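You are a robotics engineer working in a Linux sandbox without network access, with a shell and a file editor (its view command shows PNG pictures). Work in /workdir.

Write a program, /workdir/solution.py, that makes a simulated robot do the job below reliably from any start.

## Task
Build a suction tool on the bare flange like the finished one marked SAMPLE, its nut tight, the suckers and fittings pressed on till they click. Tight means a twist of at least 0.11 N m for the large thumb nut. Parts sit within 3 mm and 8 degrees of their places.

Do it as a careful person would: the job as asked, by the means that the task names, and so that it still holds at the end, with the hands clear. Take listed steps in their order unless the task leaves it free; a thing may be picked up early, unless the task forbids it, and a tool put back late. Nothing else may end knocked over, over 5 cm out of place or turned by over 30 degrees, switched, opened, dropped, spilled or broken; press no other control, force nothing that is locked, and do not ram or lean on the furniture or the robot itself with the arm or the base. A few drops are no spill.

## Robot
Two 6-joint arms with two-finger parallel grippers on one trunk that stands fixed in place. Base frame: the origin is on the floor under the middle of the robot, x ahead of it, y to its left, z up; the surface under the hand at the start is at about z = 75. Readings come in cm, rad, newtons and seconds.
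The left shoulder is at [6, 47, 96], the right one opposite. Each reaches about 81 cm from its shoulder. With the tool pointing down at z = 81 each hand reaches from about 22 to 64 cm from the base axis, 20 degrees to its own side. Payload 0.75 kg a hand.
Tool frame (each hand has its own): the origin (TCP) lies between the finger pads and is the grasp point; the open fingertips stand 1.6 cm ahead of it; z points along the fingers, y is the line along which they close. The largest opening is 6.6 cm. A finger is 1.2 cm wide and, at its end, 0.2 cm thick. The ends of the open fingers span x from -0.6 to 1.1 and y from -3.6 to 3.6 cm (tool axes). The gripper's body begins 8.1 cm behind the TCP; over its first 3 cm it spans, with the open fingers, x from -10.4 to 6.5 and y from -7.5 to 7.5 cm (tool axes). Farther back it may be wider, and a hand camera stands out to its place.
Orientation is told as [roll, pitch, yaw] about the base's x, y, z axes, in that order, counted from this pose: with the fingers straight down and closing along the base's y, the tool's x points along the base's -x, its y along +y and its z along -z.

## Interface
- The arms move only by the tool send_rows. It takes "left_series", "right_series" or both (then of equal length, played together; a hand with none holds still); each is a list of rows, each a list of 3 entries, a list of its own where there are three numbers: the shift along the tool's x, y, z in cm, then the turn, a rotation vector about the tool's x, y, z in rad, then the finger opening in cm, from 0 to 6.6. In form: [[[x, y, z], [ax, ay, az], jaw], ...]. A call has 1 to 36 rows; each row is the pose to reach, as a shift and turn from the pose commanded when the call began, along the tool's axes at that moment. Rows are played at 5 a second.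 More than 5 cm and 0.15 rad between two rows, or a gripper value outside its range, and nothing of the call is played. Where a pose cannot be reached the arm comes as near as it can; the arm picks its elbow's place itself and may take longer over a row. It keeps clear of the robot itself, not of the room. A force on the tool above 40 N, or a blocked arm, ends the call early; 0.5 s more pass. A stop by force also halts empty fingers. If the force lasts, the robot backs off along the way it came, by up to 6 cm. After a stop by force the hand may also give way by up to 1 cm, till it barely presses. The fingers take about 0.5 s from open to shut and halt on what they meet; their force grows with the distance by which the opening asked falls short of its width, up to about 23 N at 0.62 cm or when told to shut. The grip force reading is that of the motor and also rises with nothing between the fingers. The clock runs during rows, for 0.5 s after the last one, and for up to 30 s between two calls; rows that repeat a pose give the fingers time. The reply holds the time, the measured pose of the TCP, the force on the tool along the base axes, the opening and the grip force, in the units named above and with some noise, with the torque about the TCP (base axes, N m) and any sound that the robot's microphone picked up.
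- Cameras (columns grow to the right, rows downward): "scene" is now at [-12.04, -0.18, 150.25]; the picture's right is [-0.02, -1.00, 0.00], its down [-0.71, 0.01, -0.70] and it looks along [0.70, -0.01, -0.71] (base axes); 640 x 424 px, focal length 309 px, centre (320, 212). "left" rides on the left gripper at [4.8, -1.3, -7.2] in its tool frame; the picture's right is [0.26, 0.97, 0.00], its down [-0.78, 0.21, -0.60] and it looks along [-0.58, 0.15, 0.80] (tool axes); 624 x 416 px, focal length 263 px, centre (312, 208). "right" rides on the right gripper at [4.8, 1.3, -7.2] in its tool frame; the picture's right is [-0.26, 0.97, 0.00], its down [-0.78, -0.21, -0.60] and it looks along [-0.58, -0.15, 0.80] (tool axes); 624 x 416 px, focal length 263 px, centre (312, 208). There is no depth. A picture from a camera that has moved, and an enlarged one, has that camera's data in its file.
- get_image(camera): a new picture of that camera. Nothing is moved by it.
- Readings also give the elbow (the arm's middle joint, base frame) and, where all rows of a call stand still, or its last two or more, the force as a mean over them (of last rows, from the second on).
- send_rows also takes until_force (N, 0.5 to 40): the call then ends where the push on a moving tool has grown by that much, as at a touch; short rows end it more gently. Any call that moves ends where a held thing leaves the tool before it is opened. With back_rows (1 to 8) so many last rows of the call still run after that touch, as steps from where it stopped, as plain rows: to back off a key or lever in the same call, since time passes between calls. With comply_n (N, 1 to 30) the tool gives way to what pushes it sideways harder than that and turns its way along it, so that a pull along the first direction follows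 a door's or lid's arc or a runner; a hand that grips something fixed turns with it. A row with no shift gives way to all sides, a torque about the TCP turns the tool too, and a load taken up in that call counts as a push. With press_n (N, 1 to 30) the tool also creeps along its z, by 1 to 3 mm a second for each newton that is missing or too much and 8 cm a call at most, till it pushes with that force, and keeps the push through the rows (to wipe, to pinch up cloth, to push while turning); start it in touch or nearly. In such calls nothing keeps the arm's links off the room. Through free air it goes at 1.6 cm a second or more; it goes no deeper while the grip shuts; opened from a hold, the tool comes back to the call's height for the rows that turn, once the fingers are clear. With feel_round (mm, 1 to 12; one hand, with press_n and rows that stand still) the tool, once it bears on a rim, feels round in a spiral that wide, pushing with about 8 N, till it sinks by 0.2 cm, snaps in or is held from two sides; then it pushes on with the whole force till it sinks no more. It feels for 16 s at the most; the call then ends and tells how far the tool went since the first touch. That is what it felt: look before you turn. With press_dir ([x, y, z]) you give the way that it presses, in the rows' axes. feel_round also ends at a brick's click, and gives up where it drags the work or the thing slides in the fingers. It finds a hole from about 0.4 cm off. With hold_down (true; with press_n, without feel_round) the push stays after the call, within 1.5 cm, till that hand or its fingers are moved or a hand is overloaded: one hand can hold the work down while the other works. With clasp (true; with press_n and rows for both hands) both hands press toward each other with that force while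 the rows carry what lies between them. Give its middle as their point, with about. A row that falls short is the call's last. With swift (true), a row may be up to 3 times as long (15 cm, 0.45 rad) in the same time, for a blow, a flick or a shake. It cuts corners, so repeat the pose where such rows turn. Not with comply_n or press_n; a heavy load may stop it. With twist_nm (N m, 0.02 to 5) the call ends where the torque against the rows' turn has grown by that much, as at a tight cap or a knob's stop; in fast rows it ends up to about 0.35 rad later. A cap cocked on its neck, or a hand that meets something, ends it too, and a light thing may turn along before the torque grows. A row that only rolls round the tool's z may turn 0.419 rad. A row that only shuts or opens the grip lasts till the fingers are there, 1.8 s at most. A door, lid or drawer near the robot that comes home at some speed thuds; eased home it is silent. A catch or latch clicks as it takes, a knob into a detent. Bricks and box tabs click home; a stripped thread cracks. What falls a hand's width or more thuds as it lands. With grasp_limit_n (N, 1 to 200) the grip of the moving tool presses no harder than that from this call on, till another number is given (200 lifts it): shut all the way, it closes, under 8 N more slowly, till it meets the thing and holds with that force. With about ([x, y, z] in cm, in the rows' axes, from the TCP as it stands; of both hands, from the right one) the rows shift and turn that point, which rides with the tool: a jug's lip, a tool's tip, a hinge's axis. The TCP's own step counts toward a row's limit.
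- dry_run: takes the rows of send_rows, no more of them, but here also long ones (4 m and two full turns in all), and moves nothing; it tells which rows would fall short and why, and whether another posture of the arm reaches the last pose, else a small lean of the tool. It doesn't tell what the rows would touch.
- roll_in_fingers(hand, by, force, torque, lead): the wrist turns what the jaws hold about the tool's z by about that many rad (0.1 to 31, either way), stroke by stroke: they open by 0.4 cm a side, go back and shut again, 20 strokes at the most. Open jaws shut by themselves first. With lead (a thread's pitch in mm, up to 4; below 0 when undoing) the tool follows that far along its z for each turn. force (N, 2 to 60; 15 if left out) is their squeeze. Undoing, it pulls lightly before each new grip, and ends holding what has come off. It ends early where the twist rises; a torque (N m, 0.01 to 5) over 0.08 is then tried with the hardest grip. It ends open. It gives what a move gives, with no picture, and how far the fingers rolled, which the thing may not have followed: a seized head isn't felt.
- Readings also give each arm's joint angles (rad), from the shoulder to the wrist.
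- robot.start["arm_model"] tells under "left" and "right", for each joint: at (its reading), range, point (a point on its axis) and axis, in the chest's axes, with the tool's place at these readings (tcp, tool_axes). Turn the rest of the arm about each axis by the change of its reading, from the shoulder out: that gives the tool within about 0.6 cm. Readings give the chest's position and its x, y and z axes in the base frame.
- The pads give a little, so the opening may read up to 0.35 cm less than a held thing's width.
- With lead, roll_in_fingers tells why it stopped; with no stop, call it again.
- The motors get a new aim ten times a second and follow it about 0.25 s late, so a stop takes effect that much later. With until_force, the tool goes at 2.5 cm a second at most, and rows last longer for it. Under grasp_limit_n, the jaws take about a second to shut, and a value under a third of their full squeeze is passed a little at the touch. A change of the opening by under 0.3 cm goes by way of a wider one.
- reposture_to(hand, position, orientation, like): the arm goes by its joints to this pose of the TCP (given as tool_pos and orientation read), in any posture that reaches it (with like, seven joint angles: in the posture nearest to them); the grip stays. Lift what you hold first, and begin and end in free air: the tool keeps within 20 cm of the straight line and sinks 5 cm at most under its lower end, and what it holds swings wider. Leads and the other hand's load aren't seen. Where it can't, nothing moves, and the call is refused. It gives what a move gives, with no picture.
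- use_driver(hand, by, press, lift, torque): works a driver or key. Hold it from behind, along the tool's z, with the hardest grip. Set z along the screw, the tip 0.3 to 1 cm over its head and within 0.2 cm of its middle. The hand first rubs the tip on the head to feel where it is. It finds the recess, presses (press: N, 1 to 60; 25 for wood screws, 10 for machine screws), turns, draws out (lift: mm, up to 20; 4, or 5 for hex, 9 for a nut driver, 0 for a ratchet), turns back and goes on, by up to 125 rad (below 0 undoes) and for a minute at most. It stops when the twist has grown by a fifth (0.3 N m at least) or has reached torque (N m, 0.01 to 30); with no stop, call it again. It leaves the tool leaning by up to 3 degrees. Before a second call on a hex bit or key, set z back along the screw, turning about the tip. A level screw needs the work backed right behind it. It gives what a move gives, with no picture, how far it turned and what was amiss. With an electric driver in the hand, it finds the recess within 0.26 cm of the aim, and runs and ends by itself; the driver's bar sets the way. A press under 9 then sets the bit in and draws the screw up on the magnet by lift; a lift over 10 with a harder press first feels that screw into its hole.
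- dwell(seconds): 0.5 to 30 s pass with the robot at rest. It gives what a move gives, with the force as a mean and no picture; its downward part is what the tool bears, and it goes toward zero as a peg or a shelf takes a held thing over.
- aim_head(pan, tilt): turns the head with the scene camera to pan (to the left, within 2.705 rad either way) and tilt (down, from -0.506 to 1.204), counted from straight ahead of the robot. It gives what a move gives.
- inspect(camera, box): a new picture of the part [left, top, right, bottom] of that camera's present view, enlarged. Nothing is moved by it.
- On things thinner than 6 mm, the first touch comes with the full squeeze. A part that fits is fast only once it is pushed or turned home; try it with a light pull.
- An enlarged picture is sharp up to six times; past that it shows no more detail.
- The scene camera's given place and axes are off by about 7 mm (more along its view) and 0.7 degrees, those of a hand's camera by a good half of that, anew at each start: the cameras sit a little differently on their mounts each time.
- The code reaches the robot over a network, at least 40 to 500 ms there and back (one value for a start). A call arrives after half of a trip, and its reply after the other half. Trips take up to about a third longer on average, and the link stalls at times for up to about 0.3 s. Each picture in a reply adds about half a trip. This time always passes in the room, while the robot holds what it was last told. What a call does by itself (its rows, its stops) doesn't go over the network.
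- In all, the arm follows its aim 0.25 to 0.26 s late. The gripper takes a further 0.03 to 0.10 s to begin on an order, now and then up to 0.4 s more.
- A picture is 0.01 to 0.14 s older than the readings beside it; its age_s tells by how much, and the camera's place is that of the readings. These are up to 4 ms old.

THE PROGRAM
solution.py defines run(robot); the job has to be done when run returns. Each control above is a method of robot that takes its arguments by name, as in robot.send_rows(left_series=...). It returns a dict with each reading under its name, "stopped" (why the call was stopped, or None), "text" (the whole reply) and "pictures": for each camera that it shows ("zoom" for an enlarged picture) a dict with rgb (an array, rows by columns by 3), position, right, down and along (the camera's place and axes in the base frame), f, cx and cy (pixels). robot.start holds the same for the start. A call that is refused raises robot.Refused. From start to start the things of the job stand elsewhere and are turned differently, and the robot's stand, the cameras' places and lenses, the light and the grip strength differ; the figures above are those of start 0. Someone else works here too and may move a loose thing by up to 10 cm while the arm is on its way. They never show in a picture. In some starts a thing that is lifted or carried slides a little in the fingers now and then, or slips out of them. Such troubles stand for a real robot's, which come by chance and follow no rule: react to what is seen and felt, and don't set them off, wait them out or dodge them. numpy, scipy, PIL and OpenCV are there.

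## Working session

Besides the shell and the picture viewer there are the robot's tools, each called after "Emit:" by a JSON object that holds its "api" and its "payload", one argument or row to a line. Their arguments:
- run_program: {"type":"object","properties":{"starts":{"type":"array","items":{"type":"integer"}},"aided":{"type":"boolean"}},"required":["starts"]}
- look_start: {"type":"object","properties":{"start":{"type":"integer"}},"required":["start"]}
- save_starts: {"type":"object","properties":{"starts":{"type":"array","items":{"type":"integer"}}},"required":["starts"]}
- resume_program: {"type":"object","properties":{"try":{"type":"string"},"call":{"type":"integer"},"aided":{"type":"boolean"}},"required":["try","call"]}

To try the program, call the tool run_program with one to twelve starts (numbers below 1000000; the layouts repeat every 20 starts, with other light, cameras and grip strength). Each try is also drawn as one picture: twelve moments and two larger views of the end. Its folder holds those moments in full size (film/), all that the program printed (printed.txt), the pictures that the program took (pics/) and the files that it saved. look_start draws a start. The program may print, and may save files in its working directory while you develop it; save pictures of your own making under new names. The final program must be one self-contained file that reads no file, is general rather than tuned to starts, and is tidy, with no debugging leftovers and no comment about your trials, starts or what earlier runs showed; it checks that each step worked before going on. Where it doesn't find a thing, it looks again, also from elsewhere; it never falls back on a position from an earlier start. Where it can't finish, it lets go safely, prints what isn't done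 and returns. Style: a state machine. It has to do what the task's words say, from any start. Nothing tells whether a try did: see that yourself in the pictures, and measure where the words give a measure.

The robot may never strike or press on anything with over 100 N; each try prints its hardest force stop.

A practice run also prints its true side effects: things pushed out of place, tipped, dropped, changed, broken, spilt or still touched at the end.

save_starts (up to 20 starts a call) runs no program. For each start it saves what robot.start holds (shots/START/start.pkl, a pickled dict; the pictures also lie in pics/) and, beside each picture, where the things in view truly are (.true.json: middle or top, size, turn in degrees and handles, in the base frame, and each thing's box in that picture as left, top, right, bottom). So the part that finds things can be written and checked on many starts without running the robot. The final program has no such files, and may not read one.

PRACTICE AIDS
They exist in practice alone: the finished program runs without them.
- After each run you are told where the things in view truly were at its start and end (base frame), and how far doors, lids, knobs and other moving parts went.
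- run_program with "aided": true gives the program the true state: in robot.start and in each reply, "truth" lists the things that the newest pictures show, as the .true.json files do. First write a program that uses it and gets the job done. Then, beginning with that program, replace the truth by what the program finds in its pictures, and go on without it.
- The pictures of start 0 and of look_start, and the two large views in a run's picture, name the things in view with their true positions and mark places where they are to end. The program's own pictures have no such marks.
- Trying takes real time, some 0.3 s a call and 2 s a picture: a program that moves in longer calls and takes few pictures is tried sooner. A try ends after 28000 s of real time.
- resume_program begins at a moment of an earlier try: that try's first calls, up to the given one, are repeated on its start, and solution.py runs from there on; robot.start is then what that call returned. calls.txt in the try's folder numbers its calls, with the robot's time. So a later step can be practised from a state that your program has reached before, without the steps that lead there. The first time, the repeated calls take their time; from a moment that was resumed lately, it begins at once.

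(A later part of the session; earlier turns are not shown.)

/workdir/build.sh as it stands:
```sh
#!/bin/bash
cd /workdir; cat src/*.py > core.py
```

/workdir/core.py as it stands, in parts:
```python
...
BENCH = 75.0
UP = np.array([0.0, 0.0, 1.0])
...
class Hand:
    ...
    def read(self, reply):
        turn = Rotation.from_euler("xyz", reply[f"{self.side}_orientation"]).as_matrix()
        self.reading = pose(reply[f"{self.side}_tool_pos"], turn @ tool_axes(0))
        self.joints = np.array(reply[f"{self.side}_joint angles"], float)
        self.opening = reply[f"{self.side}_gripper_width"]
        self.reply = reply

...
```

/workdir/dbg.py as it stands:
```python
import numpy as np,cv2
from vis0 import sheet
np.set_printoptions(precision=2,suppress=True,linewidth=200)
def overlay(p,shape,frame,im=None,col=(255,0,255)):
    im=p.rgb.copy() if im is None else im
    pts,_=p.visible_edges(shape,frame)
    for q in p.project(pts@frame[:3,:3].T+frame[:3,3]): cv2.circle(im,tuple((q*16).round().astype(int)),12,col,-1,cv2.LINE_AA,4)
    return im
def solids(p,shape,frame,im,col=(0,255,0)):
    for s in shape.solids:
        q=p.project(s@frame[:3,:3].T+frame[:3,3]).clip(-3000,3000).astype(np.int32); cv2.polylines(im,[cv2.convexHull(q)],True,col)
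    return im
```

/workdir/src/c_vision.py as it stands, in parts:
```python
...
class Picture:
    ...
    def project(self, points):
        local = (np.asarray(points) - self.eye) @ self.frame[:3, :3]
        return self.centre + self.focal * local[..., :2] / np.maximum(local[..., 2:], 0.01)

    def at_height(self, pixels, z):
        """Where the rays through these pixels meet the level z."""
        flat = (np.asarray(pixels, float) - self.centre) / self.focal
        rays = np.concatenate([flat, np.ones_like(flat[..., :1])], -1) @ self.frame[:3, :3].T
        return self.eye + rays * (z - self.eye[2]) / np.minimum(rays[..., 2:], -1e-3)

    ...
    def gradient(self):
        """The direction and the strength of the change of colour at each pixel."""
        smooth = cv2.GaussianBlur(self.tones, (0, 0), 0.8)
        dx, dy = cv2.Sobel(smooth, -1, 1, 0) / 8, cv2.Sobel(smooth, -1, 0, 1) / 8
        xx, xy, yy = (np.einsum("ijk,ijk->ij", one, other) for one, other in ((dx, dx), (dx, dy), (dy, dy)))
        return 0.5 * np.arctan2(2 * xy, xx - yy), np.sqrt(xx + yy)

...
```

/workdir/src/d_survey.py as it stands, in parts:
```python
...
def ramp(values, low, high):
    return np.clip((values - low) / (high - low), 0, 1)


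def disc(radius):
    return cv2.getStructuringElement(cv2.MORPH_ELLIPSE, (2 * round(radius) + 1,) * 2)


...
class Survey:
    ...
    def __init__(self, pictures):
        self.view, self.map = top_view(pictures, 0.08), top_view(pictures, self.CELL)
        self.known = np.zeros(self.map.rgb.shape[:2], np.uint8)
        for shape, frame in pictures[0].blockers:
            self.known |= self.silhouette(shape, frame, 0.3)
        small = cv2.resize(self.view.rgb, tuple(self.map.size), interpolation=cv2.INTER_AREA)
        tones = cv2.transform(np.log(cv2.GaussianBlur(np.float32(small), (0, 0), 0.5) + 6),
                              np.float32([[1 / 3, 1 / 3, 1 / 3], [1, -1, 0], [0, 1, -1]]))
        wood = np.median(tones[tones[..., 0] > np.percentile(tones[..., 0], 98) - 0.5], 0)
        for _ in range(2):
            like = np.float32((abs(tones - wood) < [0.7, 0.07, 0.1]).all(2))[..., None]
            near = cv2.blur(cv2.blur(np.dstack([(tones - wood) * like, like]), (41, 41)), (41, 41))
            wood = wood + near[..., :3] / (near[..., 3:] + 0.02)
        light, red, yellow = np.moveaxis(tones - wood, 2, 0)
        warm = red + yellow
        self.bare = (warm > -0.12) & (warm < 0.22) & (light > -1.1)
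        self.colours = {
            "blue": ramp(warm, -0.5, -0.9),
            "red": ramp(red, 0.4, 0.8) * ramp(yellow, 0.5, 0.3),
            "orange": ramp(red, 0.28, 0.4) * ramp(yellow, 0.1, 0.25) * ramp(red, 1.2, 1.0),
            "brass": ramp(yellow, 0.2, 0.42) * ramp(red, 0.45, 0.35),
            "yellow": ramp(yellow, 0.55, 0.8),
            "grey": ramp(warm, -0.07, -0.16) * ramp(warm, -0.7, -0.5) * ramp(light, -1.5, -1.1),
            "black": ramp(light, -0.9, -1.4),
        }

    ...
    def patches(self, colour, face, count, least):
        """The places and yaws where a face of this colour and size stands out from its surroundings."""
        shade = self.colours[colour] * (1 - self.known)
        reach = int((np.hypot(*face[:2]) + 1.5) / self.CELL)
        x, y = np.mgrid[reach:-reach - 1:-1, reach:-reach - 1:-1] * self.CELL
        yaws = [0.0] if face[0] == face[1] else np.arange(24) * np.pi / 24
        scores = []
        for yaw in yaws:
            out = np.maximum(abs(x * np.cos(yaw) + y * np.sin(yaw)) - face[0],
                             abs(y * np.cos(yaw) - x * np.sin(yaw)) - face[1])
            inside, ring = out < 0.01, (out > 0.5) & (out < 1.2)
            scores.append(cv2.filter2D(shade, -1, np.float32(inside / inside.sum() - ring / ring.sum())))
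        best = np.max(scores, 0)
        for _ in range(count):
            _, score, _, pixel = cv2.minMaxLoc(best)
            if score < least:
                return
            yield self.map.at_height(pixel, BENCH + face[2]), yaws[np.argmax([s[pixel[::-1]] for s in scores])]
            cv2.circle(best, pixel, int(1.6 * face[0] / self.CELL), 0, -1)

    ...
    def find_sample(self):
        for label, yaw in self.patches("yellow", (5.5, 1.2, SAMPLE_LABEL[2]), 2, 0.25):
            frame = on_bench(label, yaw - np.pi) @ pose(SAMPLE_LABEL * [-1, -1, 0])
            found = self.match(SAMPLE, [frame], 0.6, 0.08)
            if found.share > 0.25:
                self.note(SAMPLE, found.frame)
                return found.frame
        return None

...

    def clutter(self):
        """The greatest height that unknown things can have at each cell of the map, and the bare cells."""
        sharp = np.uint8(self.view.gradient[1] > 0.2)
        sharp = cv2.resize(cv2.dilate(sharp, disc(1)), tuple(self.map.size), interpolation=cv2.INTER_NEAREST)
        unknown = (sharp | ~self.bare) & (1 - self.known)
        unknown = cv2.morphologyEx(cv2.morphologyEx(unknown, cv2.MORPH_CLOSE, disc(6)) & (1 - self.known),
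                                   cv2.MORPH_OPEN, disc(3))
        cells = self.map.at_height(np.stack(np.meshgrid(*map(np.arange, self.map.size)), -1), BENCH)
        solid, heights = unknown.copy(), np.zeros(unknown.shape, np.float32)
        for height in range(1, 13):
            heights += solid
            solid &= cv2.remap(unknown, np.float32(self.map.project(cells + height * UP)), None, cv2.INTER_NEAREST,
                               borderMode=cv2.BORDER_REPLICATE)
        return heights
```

View /workdir/v/a.png

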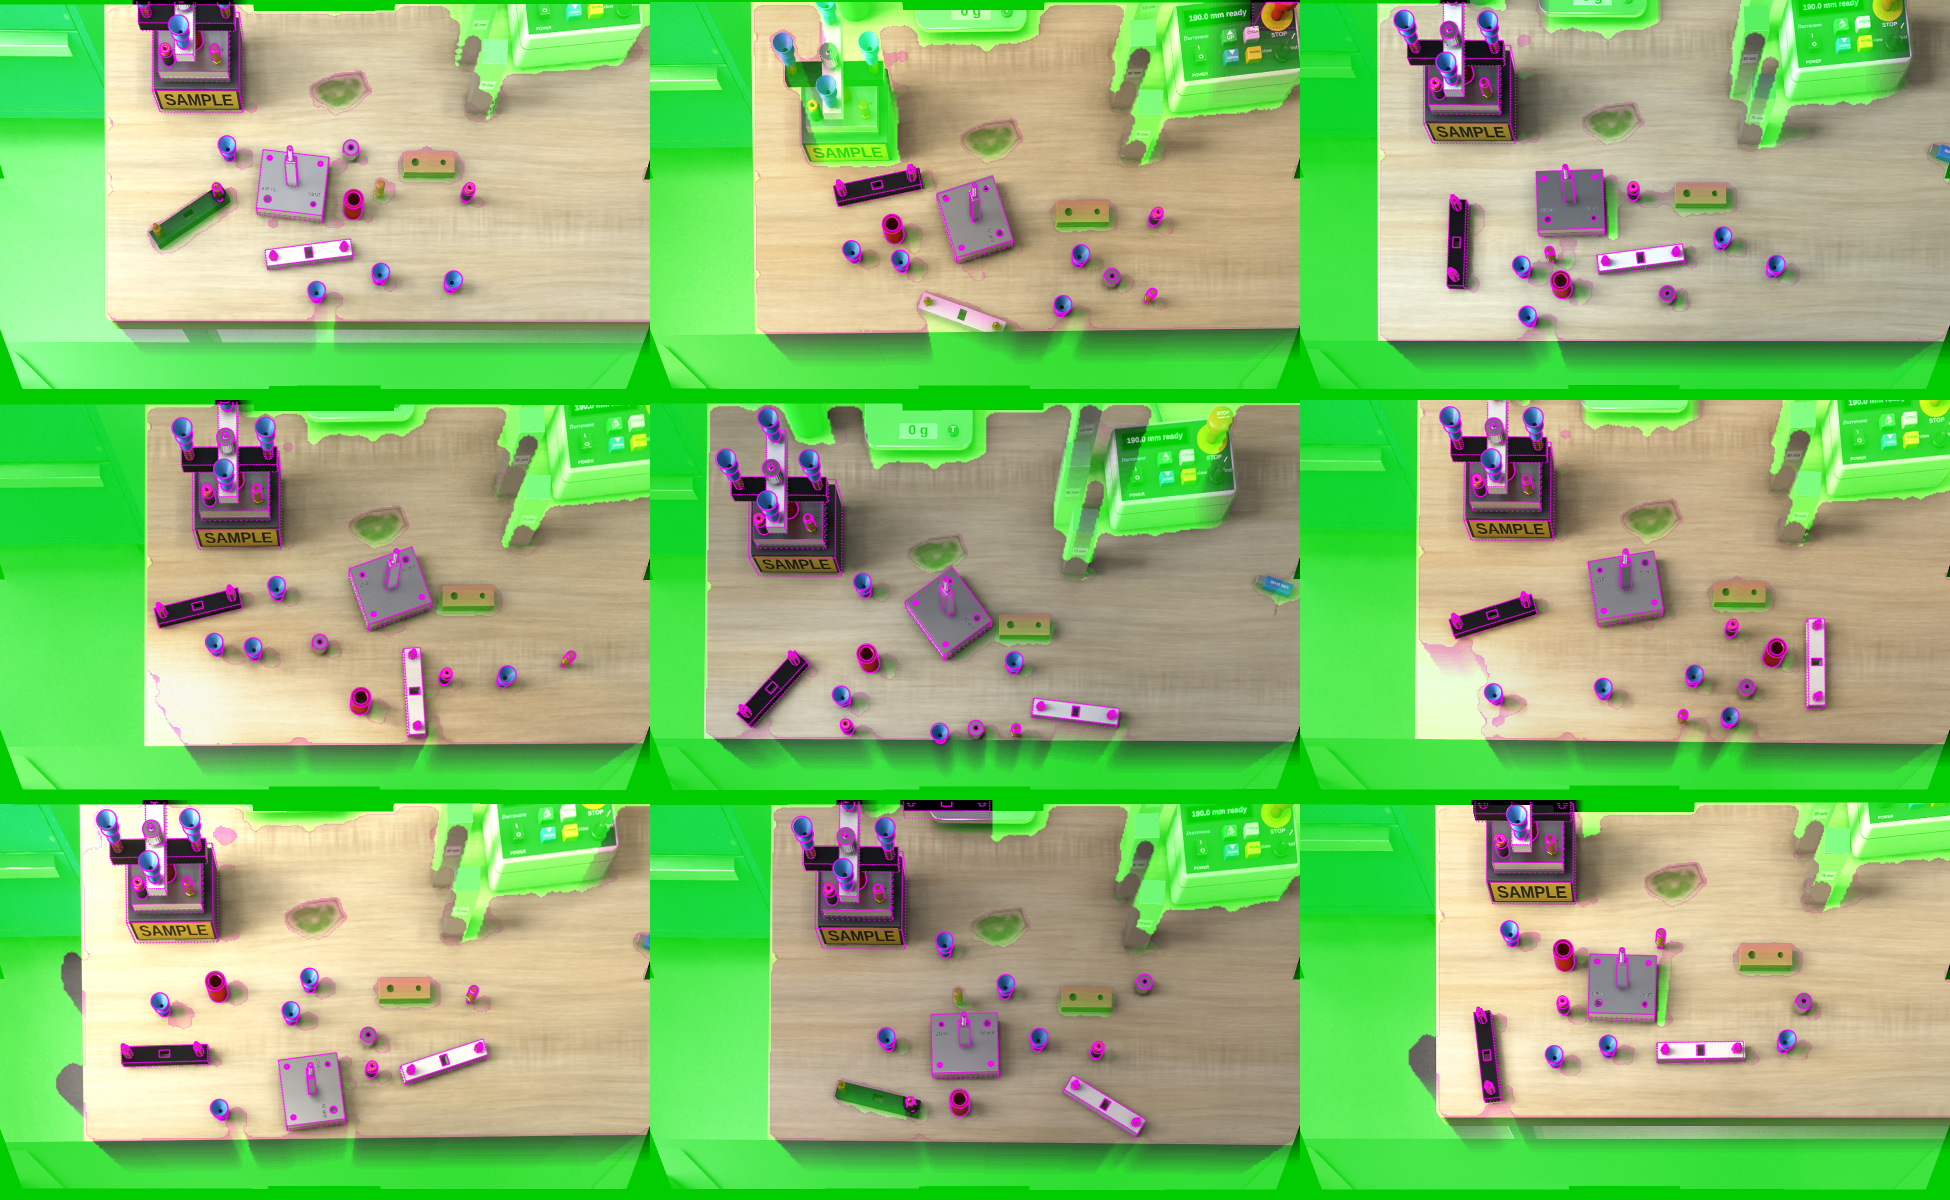

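```bash
cd /workdir && python - <<'EOF'
s=open('src/d_survey.py').read()
s=s.replace('''        self.known = np.zeros(self.map.rgb.shape[:2], np.uint8)
        for shape, frame in pictures[0].blockers:
''','''        self.known = cv2.dilate(np.uint8(self.map.rgb.max(2) == 0), disc(2))
        for shape, frame in self.view.blockers:
''')
s=s.replace('''            scores.append(cv2.filter2D(shade, -1, np.float32(inside / inside.sum() - ring / ring.sum())))
''','''            apart = ramp(cv2.filter2D(np.float32(self.bare), -1, np.float32(ring / ring.sum())), 0.15, 0.7)
            scores.append(apart * cv2.filter2D(shade, -1, np.float32(inside / inside.sum() - ring / ring.sum())))
''')
s=s.replace('''        self.bare = (warm > -0.12) & (warm < 0.22) & (light > -1.1)
''','''        self.bare, self.dim = (warm > -0.12) & (warm < 0.22) & (light > -1.1), light < -0.25
''')
s=s.replace('''            if found.share > 0.25:
''','''            if found.share > 0.3 and found.matched > 150:
''')
i=s.index('    def clutter(self):')
s=s[:i]+'''    def clutter(self):
        """The greatest height that unknown things can have at each cell of the map."""
        def filled(mask, gap):
            closed = cv2.morphologyEx(np.uint8(mask) & (1 - self.known), cv2.MORPH_CLOSE, disc(gap))
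            return cv2.morphologyEx(closed & (1 - self.known), cv2.MORPH_OPEN, disc(4))

        sharp = cv2.resize(cv2.dilate(self.view.gradient[1], disc(1)), tuple(self.map.size)) > 0.13
        certain, possible = filled(~self.bare, 2), filled(~self.bare | self.dim | sharp, 6)
        cells = self.map.at_height(np.stack(np.meshgrid(*map(np.arange, self.map.size)), -1), BENCH)
        solid, heights = possible.copy(), np.zeros(possible.shape, np.float32)
        for height in range(1, 12):
            heights += solid
            solid &= cv2.remap(possible, np.float32(self.map.project(cells + height * UP)), None, cv2.INTER_NEAREST)
        tall = cv2.dilate(cv2.morphologyEx(heights * (heights > 7), cv2.MORPH_OPEN, disc(3)), disc(10)) * possible
        return np.maximum(tall, 1.2 * np.float32(certain))


'''
open('src/d_survey.py','w').write(s)
EOF
./build.sh; python t7.py
```

```text
20 4.0 0.69 fl 0.86 0.86 [-0.22  0.57] 0 black 0.76 white 0.68 red c 0.79 sucke 0.81 0.81 0.86 0.74 hose  0.74 silen 0.82 thumb 0.83
21 3.8 0.52 fl 0.66 0.66 [1.59 0.35] 0 black 0.65 white 0.62 red c 0.86 sucke 0.84 0.82 0.84 0.85 hose  0.76 silen 0.81 thumb 0.90
22 3.7 0.64 fl 0.83 0.83 [-0.1 -0. ] -0 black 0.69 white 0.74 red c 0.80 sucke 0.78 0.73 0.74 0.73 hose  0.72 silen 0.72 thumb 0.84
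23 3.8 0.67 fl 0.80 0.80 [-0.74 -0.58] 0 black 0.70 white 0.59 red c 0.76 sucke 0.83 0.77 0.74 0.76 hose  0.72 silen 0.76 thumb 0.84
24 4.3 0.62 fl 0.78 0.79 [-0.16 -0.88] 0 black 0.67 white 0.73 red c 0.66 sucke 0.77 0.72 0.77 0.58 0.36 0.41 hose  0.69 silen 0.69 thumb 0.87
25 3.8 0.69 fl 0.80 0.81 [ 0.16 -1.11] -1 black 0.72 white 0.43 0.65 red c 0.74 sucke 0.77 0.81 0.80 0.77 hose  0.75 silen 0.76 thumb 0.88
26 3.8 0.64 fl 0.84 0.84 [ 0.24 -0.62] 0 black 0.59 white 0.63 red c 0.69 sucke 0.71 0.73 0.75 0.74 hose  0.75 silen 0.73 thumb 0.80
27 3.8 0.53 fl 0.71 0.71 [-0.58 -0.81] -1 black 0.61 white 0.68 red c 0.68 sucke 0.74 0.67 0.73 0.74 hose  0.70 silen 0.73 thumb 0.83
28 3.8 0.60 fl 0.72 0.72 [0.82 0.11] 0 black 0.59 white 0.66 red c 0.84 sucke 0.82 0.82 0.83 0.83 hose  0.72 silen 0.77 thumb 0.88
29 3.9 0.63 fl 0.77 0.78 [ 0.67 -0.78] -0 black 0.73 white 0.63 red c 0.79 sucke 0.79 0.81 0.84 0.88 hose  0.68 silen 0.79 thumb 0.90
```

View /workdir/v/a.png

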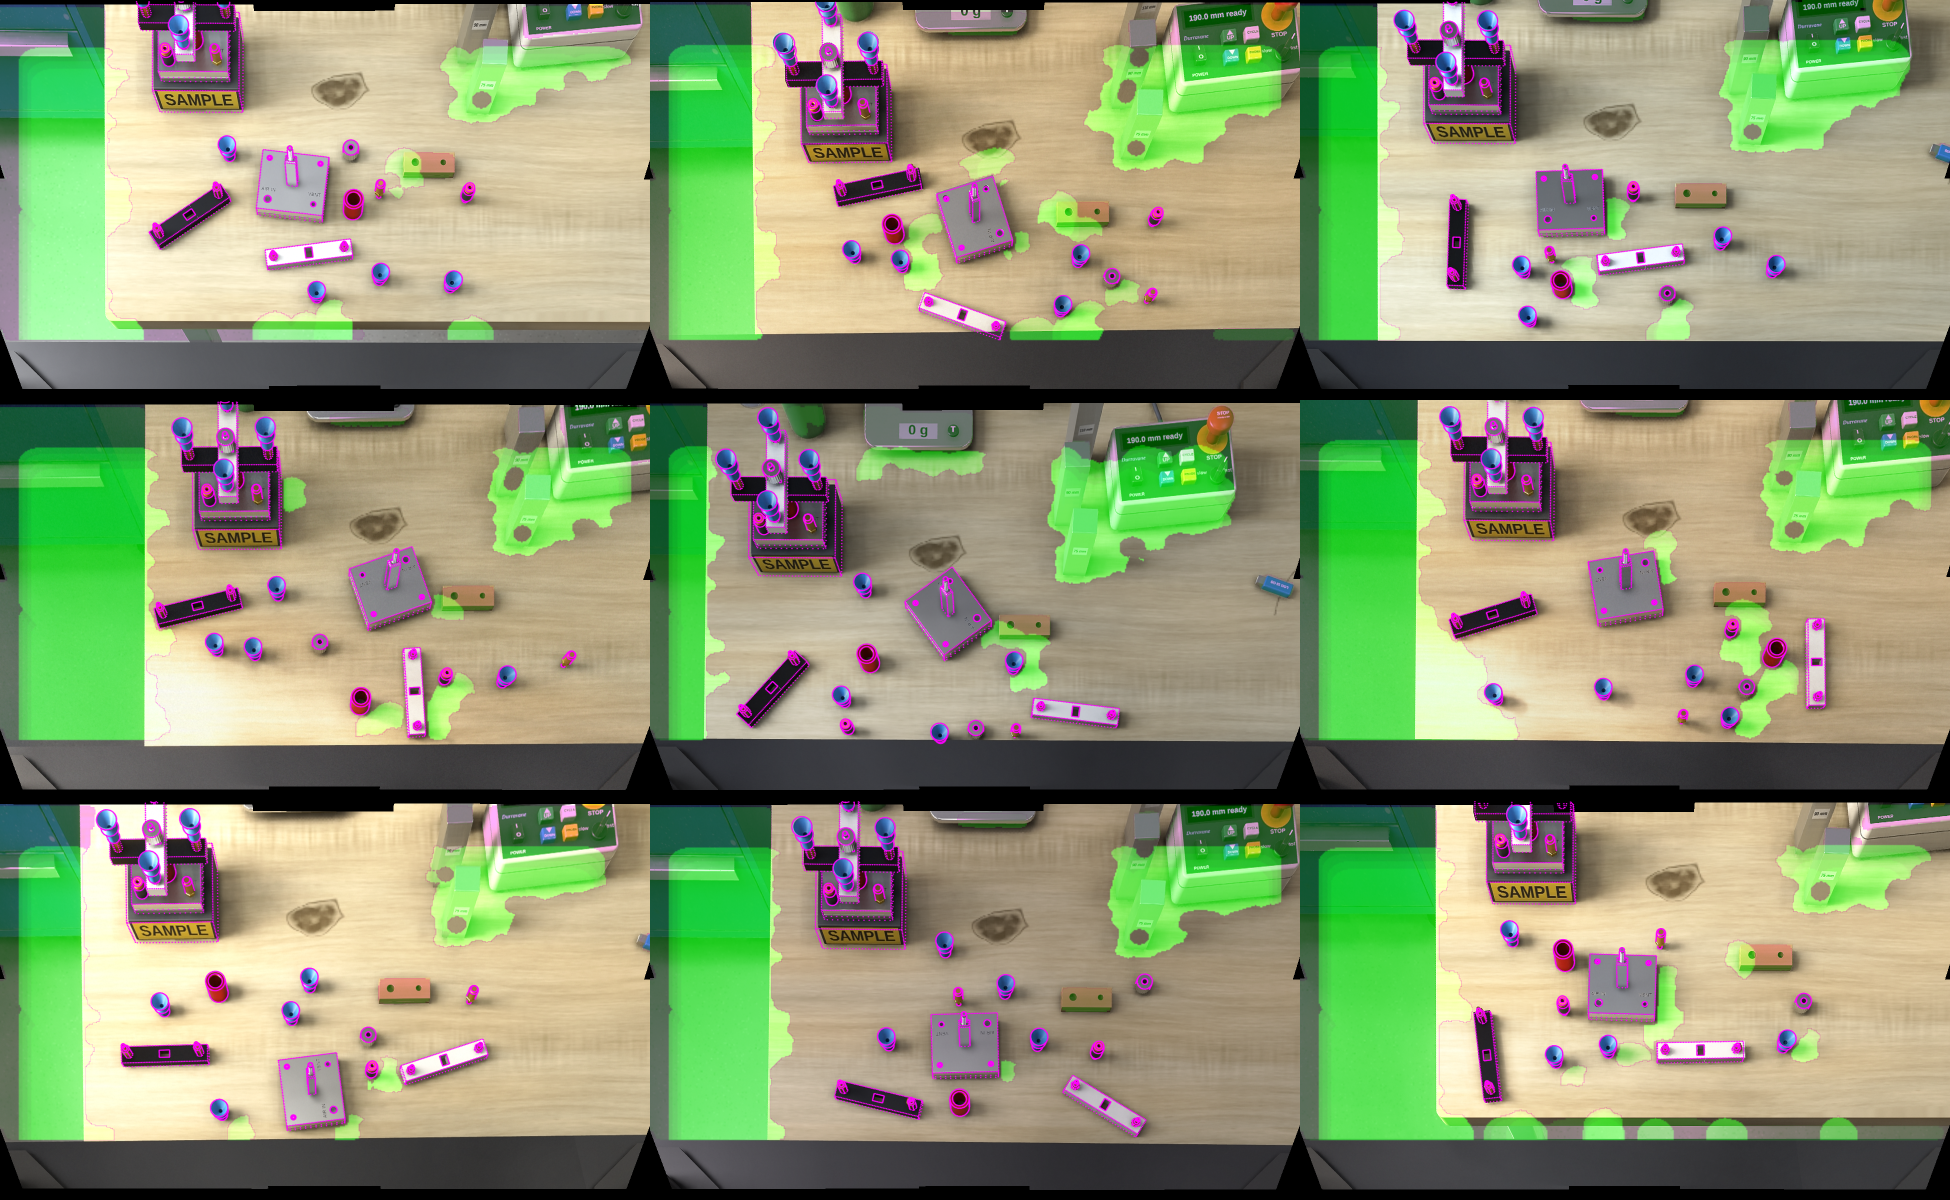

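```bash
cd /workdir && python - <<'EOF'
s=open('src/d_survey.py').read()
i=s.index('    def clutter(self):')
s=s[:i]+'''    def clutter(self):
        """How high unknown things may stand on each cell of the map; cells off the bench count as taken."""
        def filled(mask, gap):
            closed = cv2.morphologyEx(np.uint8(mask) & (1 - self.known), cv2.MORPH_CLOSE, disc(gap))
            return cv2.morphologyEx(closed & (1 - self.known), cv2.MORPH_OPEN, disc(3))

        outlines = cv2.findContours(filled(self.bare, 0), cv2.RETR_EXTERNAL, cv2.CHAIN_APPROX_SIMPLE)[0]
        bench = cv2.fillConvexPoly(0 * self.known, cv2.convexHull(max(outlines, key=cv2.contourArea)), 1)
        sharp = cv2.resize(cv2.dilate(self.view.gradient[1], disc(1)), tuple(self.map.size)) > 0.13
        tops, sides = filled(~self.wooden, 1) & bench, filled(~self.bare | self.dim | sharp, 9) & bench
        cells = self.map.at_height(np.stack(np.meshgrid(*map(np.arange, self.map.size)), -1), BENCH)
        column, heights = sides.copy(), 1.2 * np.float32(filled(~self.bare, 3) | 1 - bench)
        for height in range(2, 12):
            pixels = np.float32(self.map.project(cells + height * UP))
            column &= cv2.remap(sides, pixels, None, cv2.INTER_NEAREST)
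            heights[column & cv2.remap(tops, pixels, None, cv2.INTER_NEAREST) > 0] = height
        return heights


'''
s=s.replace('''        self.bare, self.dim = (warm > -0.12) & (warm < 0.22) & (light > -1.1), light < -0.25
''','''        self.wooden = ((warm > -0.12) | (small[..., 0] > 250)) & (warm < 0.7) & (light > -1.6)
        self.bare, self.dim = self.wooden & (warm < 0.22) & (light > -1.1), light < -0.3
''')
open('src/d_survey.py','w').write(s)
EOF
./build.sh; python t7.py
```

```text
20 3.6 0.69 fl 0.86 0.86 [-0.22  0.57] 0 black 0.76 white 0.68 red c 0.79 sucke 0.81 0.81 0.86 0.74 hose  0.74 silen 0.82 thumb 0.83
21 3.8 0.52 fl 0.66 0.66 [1.59 0.35] 0 black 0.65 white 0.62 red c 0.86 sucke 0.84 0.82 0.84 0.85 hose  0.76 silen 0.81 thumb 0.90
22 3.6 0.64 fl 0.83 0.83 [-0.1 -0. ] -0 black 0.69 white 0.74 red c 0.80 sucke 0.78 0.73 0.74 0.73 hose  0.72 silen 0.72 thumb 0.84
23 4.0 0.67 fl 0.80 0.80 [-0.74 -0.58] 0 black 0.70 white 0.59 red c 0.76 sucke 0.83 0.77 0.74 0.76 hose  0.72 silen 0.76 thumb 0.84
24 4.3 0.62 fl 0.78 0.79 [-0.16 -0.88] 0 black 0.67 white 0.73 red c 0.66 sucke 0.77 0.72 0.77 0.58 0.36 0.41 hose  0.69 silen 0.69 thumb 0.87
25 4.0 0.69 fl 0.80 0.81 [ 0.16 -1.11] -1 black 0.72 white 0.43 0.65 red c 0.74 sucke 0.77 0.81 0.80 0.77 hose  0.75 silen 0.76 thumb 0.88
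26 4.0 0.64 fl 0.84 0.84 [ 0.24 -0.62] 0 black 0.59 white 0.63 red c 0.69 sucke 0.71 0.73 0.75 0.74 hose  0.75 silen 0.73 thumb 0.80
27 4.1 0.53 fl 0.71 0.71 [-0.58 -0.81] -1 black 0.61 white 0.68 red c 0.68 sucke 0.74 0.67 0.73 0.74 hose  0.70 silen 0.73 thumb 0.83
28 4.1 0.60 fl 0.72 0.72 [0.82 0.11] 0 black 0.59 white 0.66 red c 0.84 sucke 0.82 0.82 0.83 0.83 hose  0.72 silen 0.77 thumb 0.88
29 3.9 0.63 fl 0.77 0.78 [ 0.67 -0.78] -0 black 0.73 white 0.63 red c 0.79 sucke 0.79 0.81 0.84 0.88 hose  0.68 silen 0.79 thumb 0.90
```

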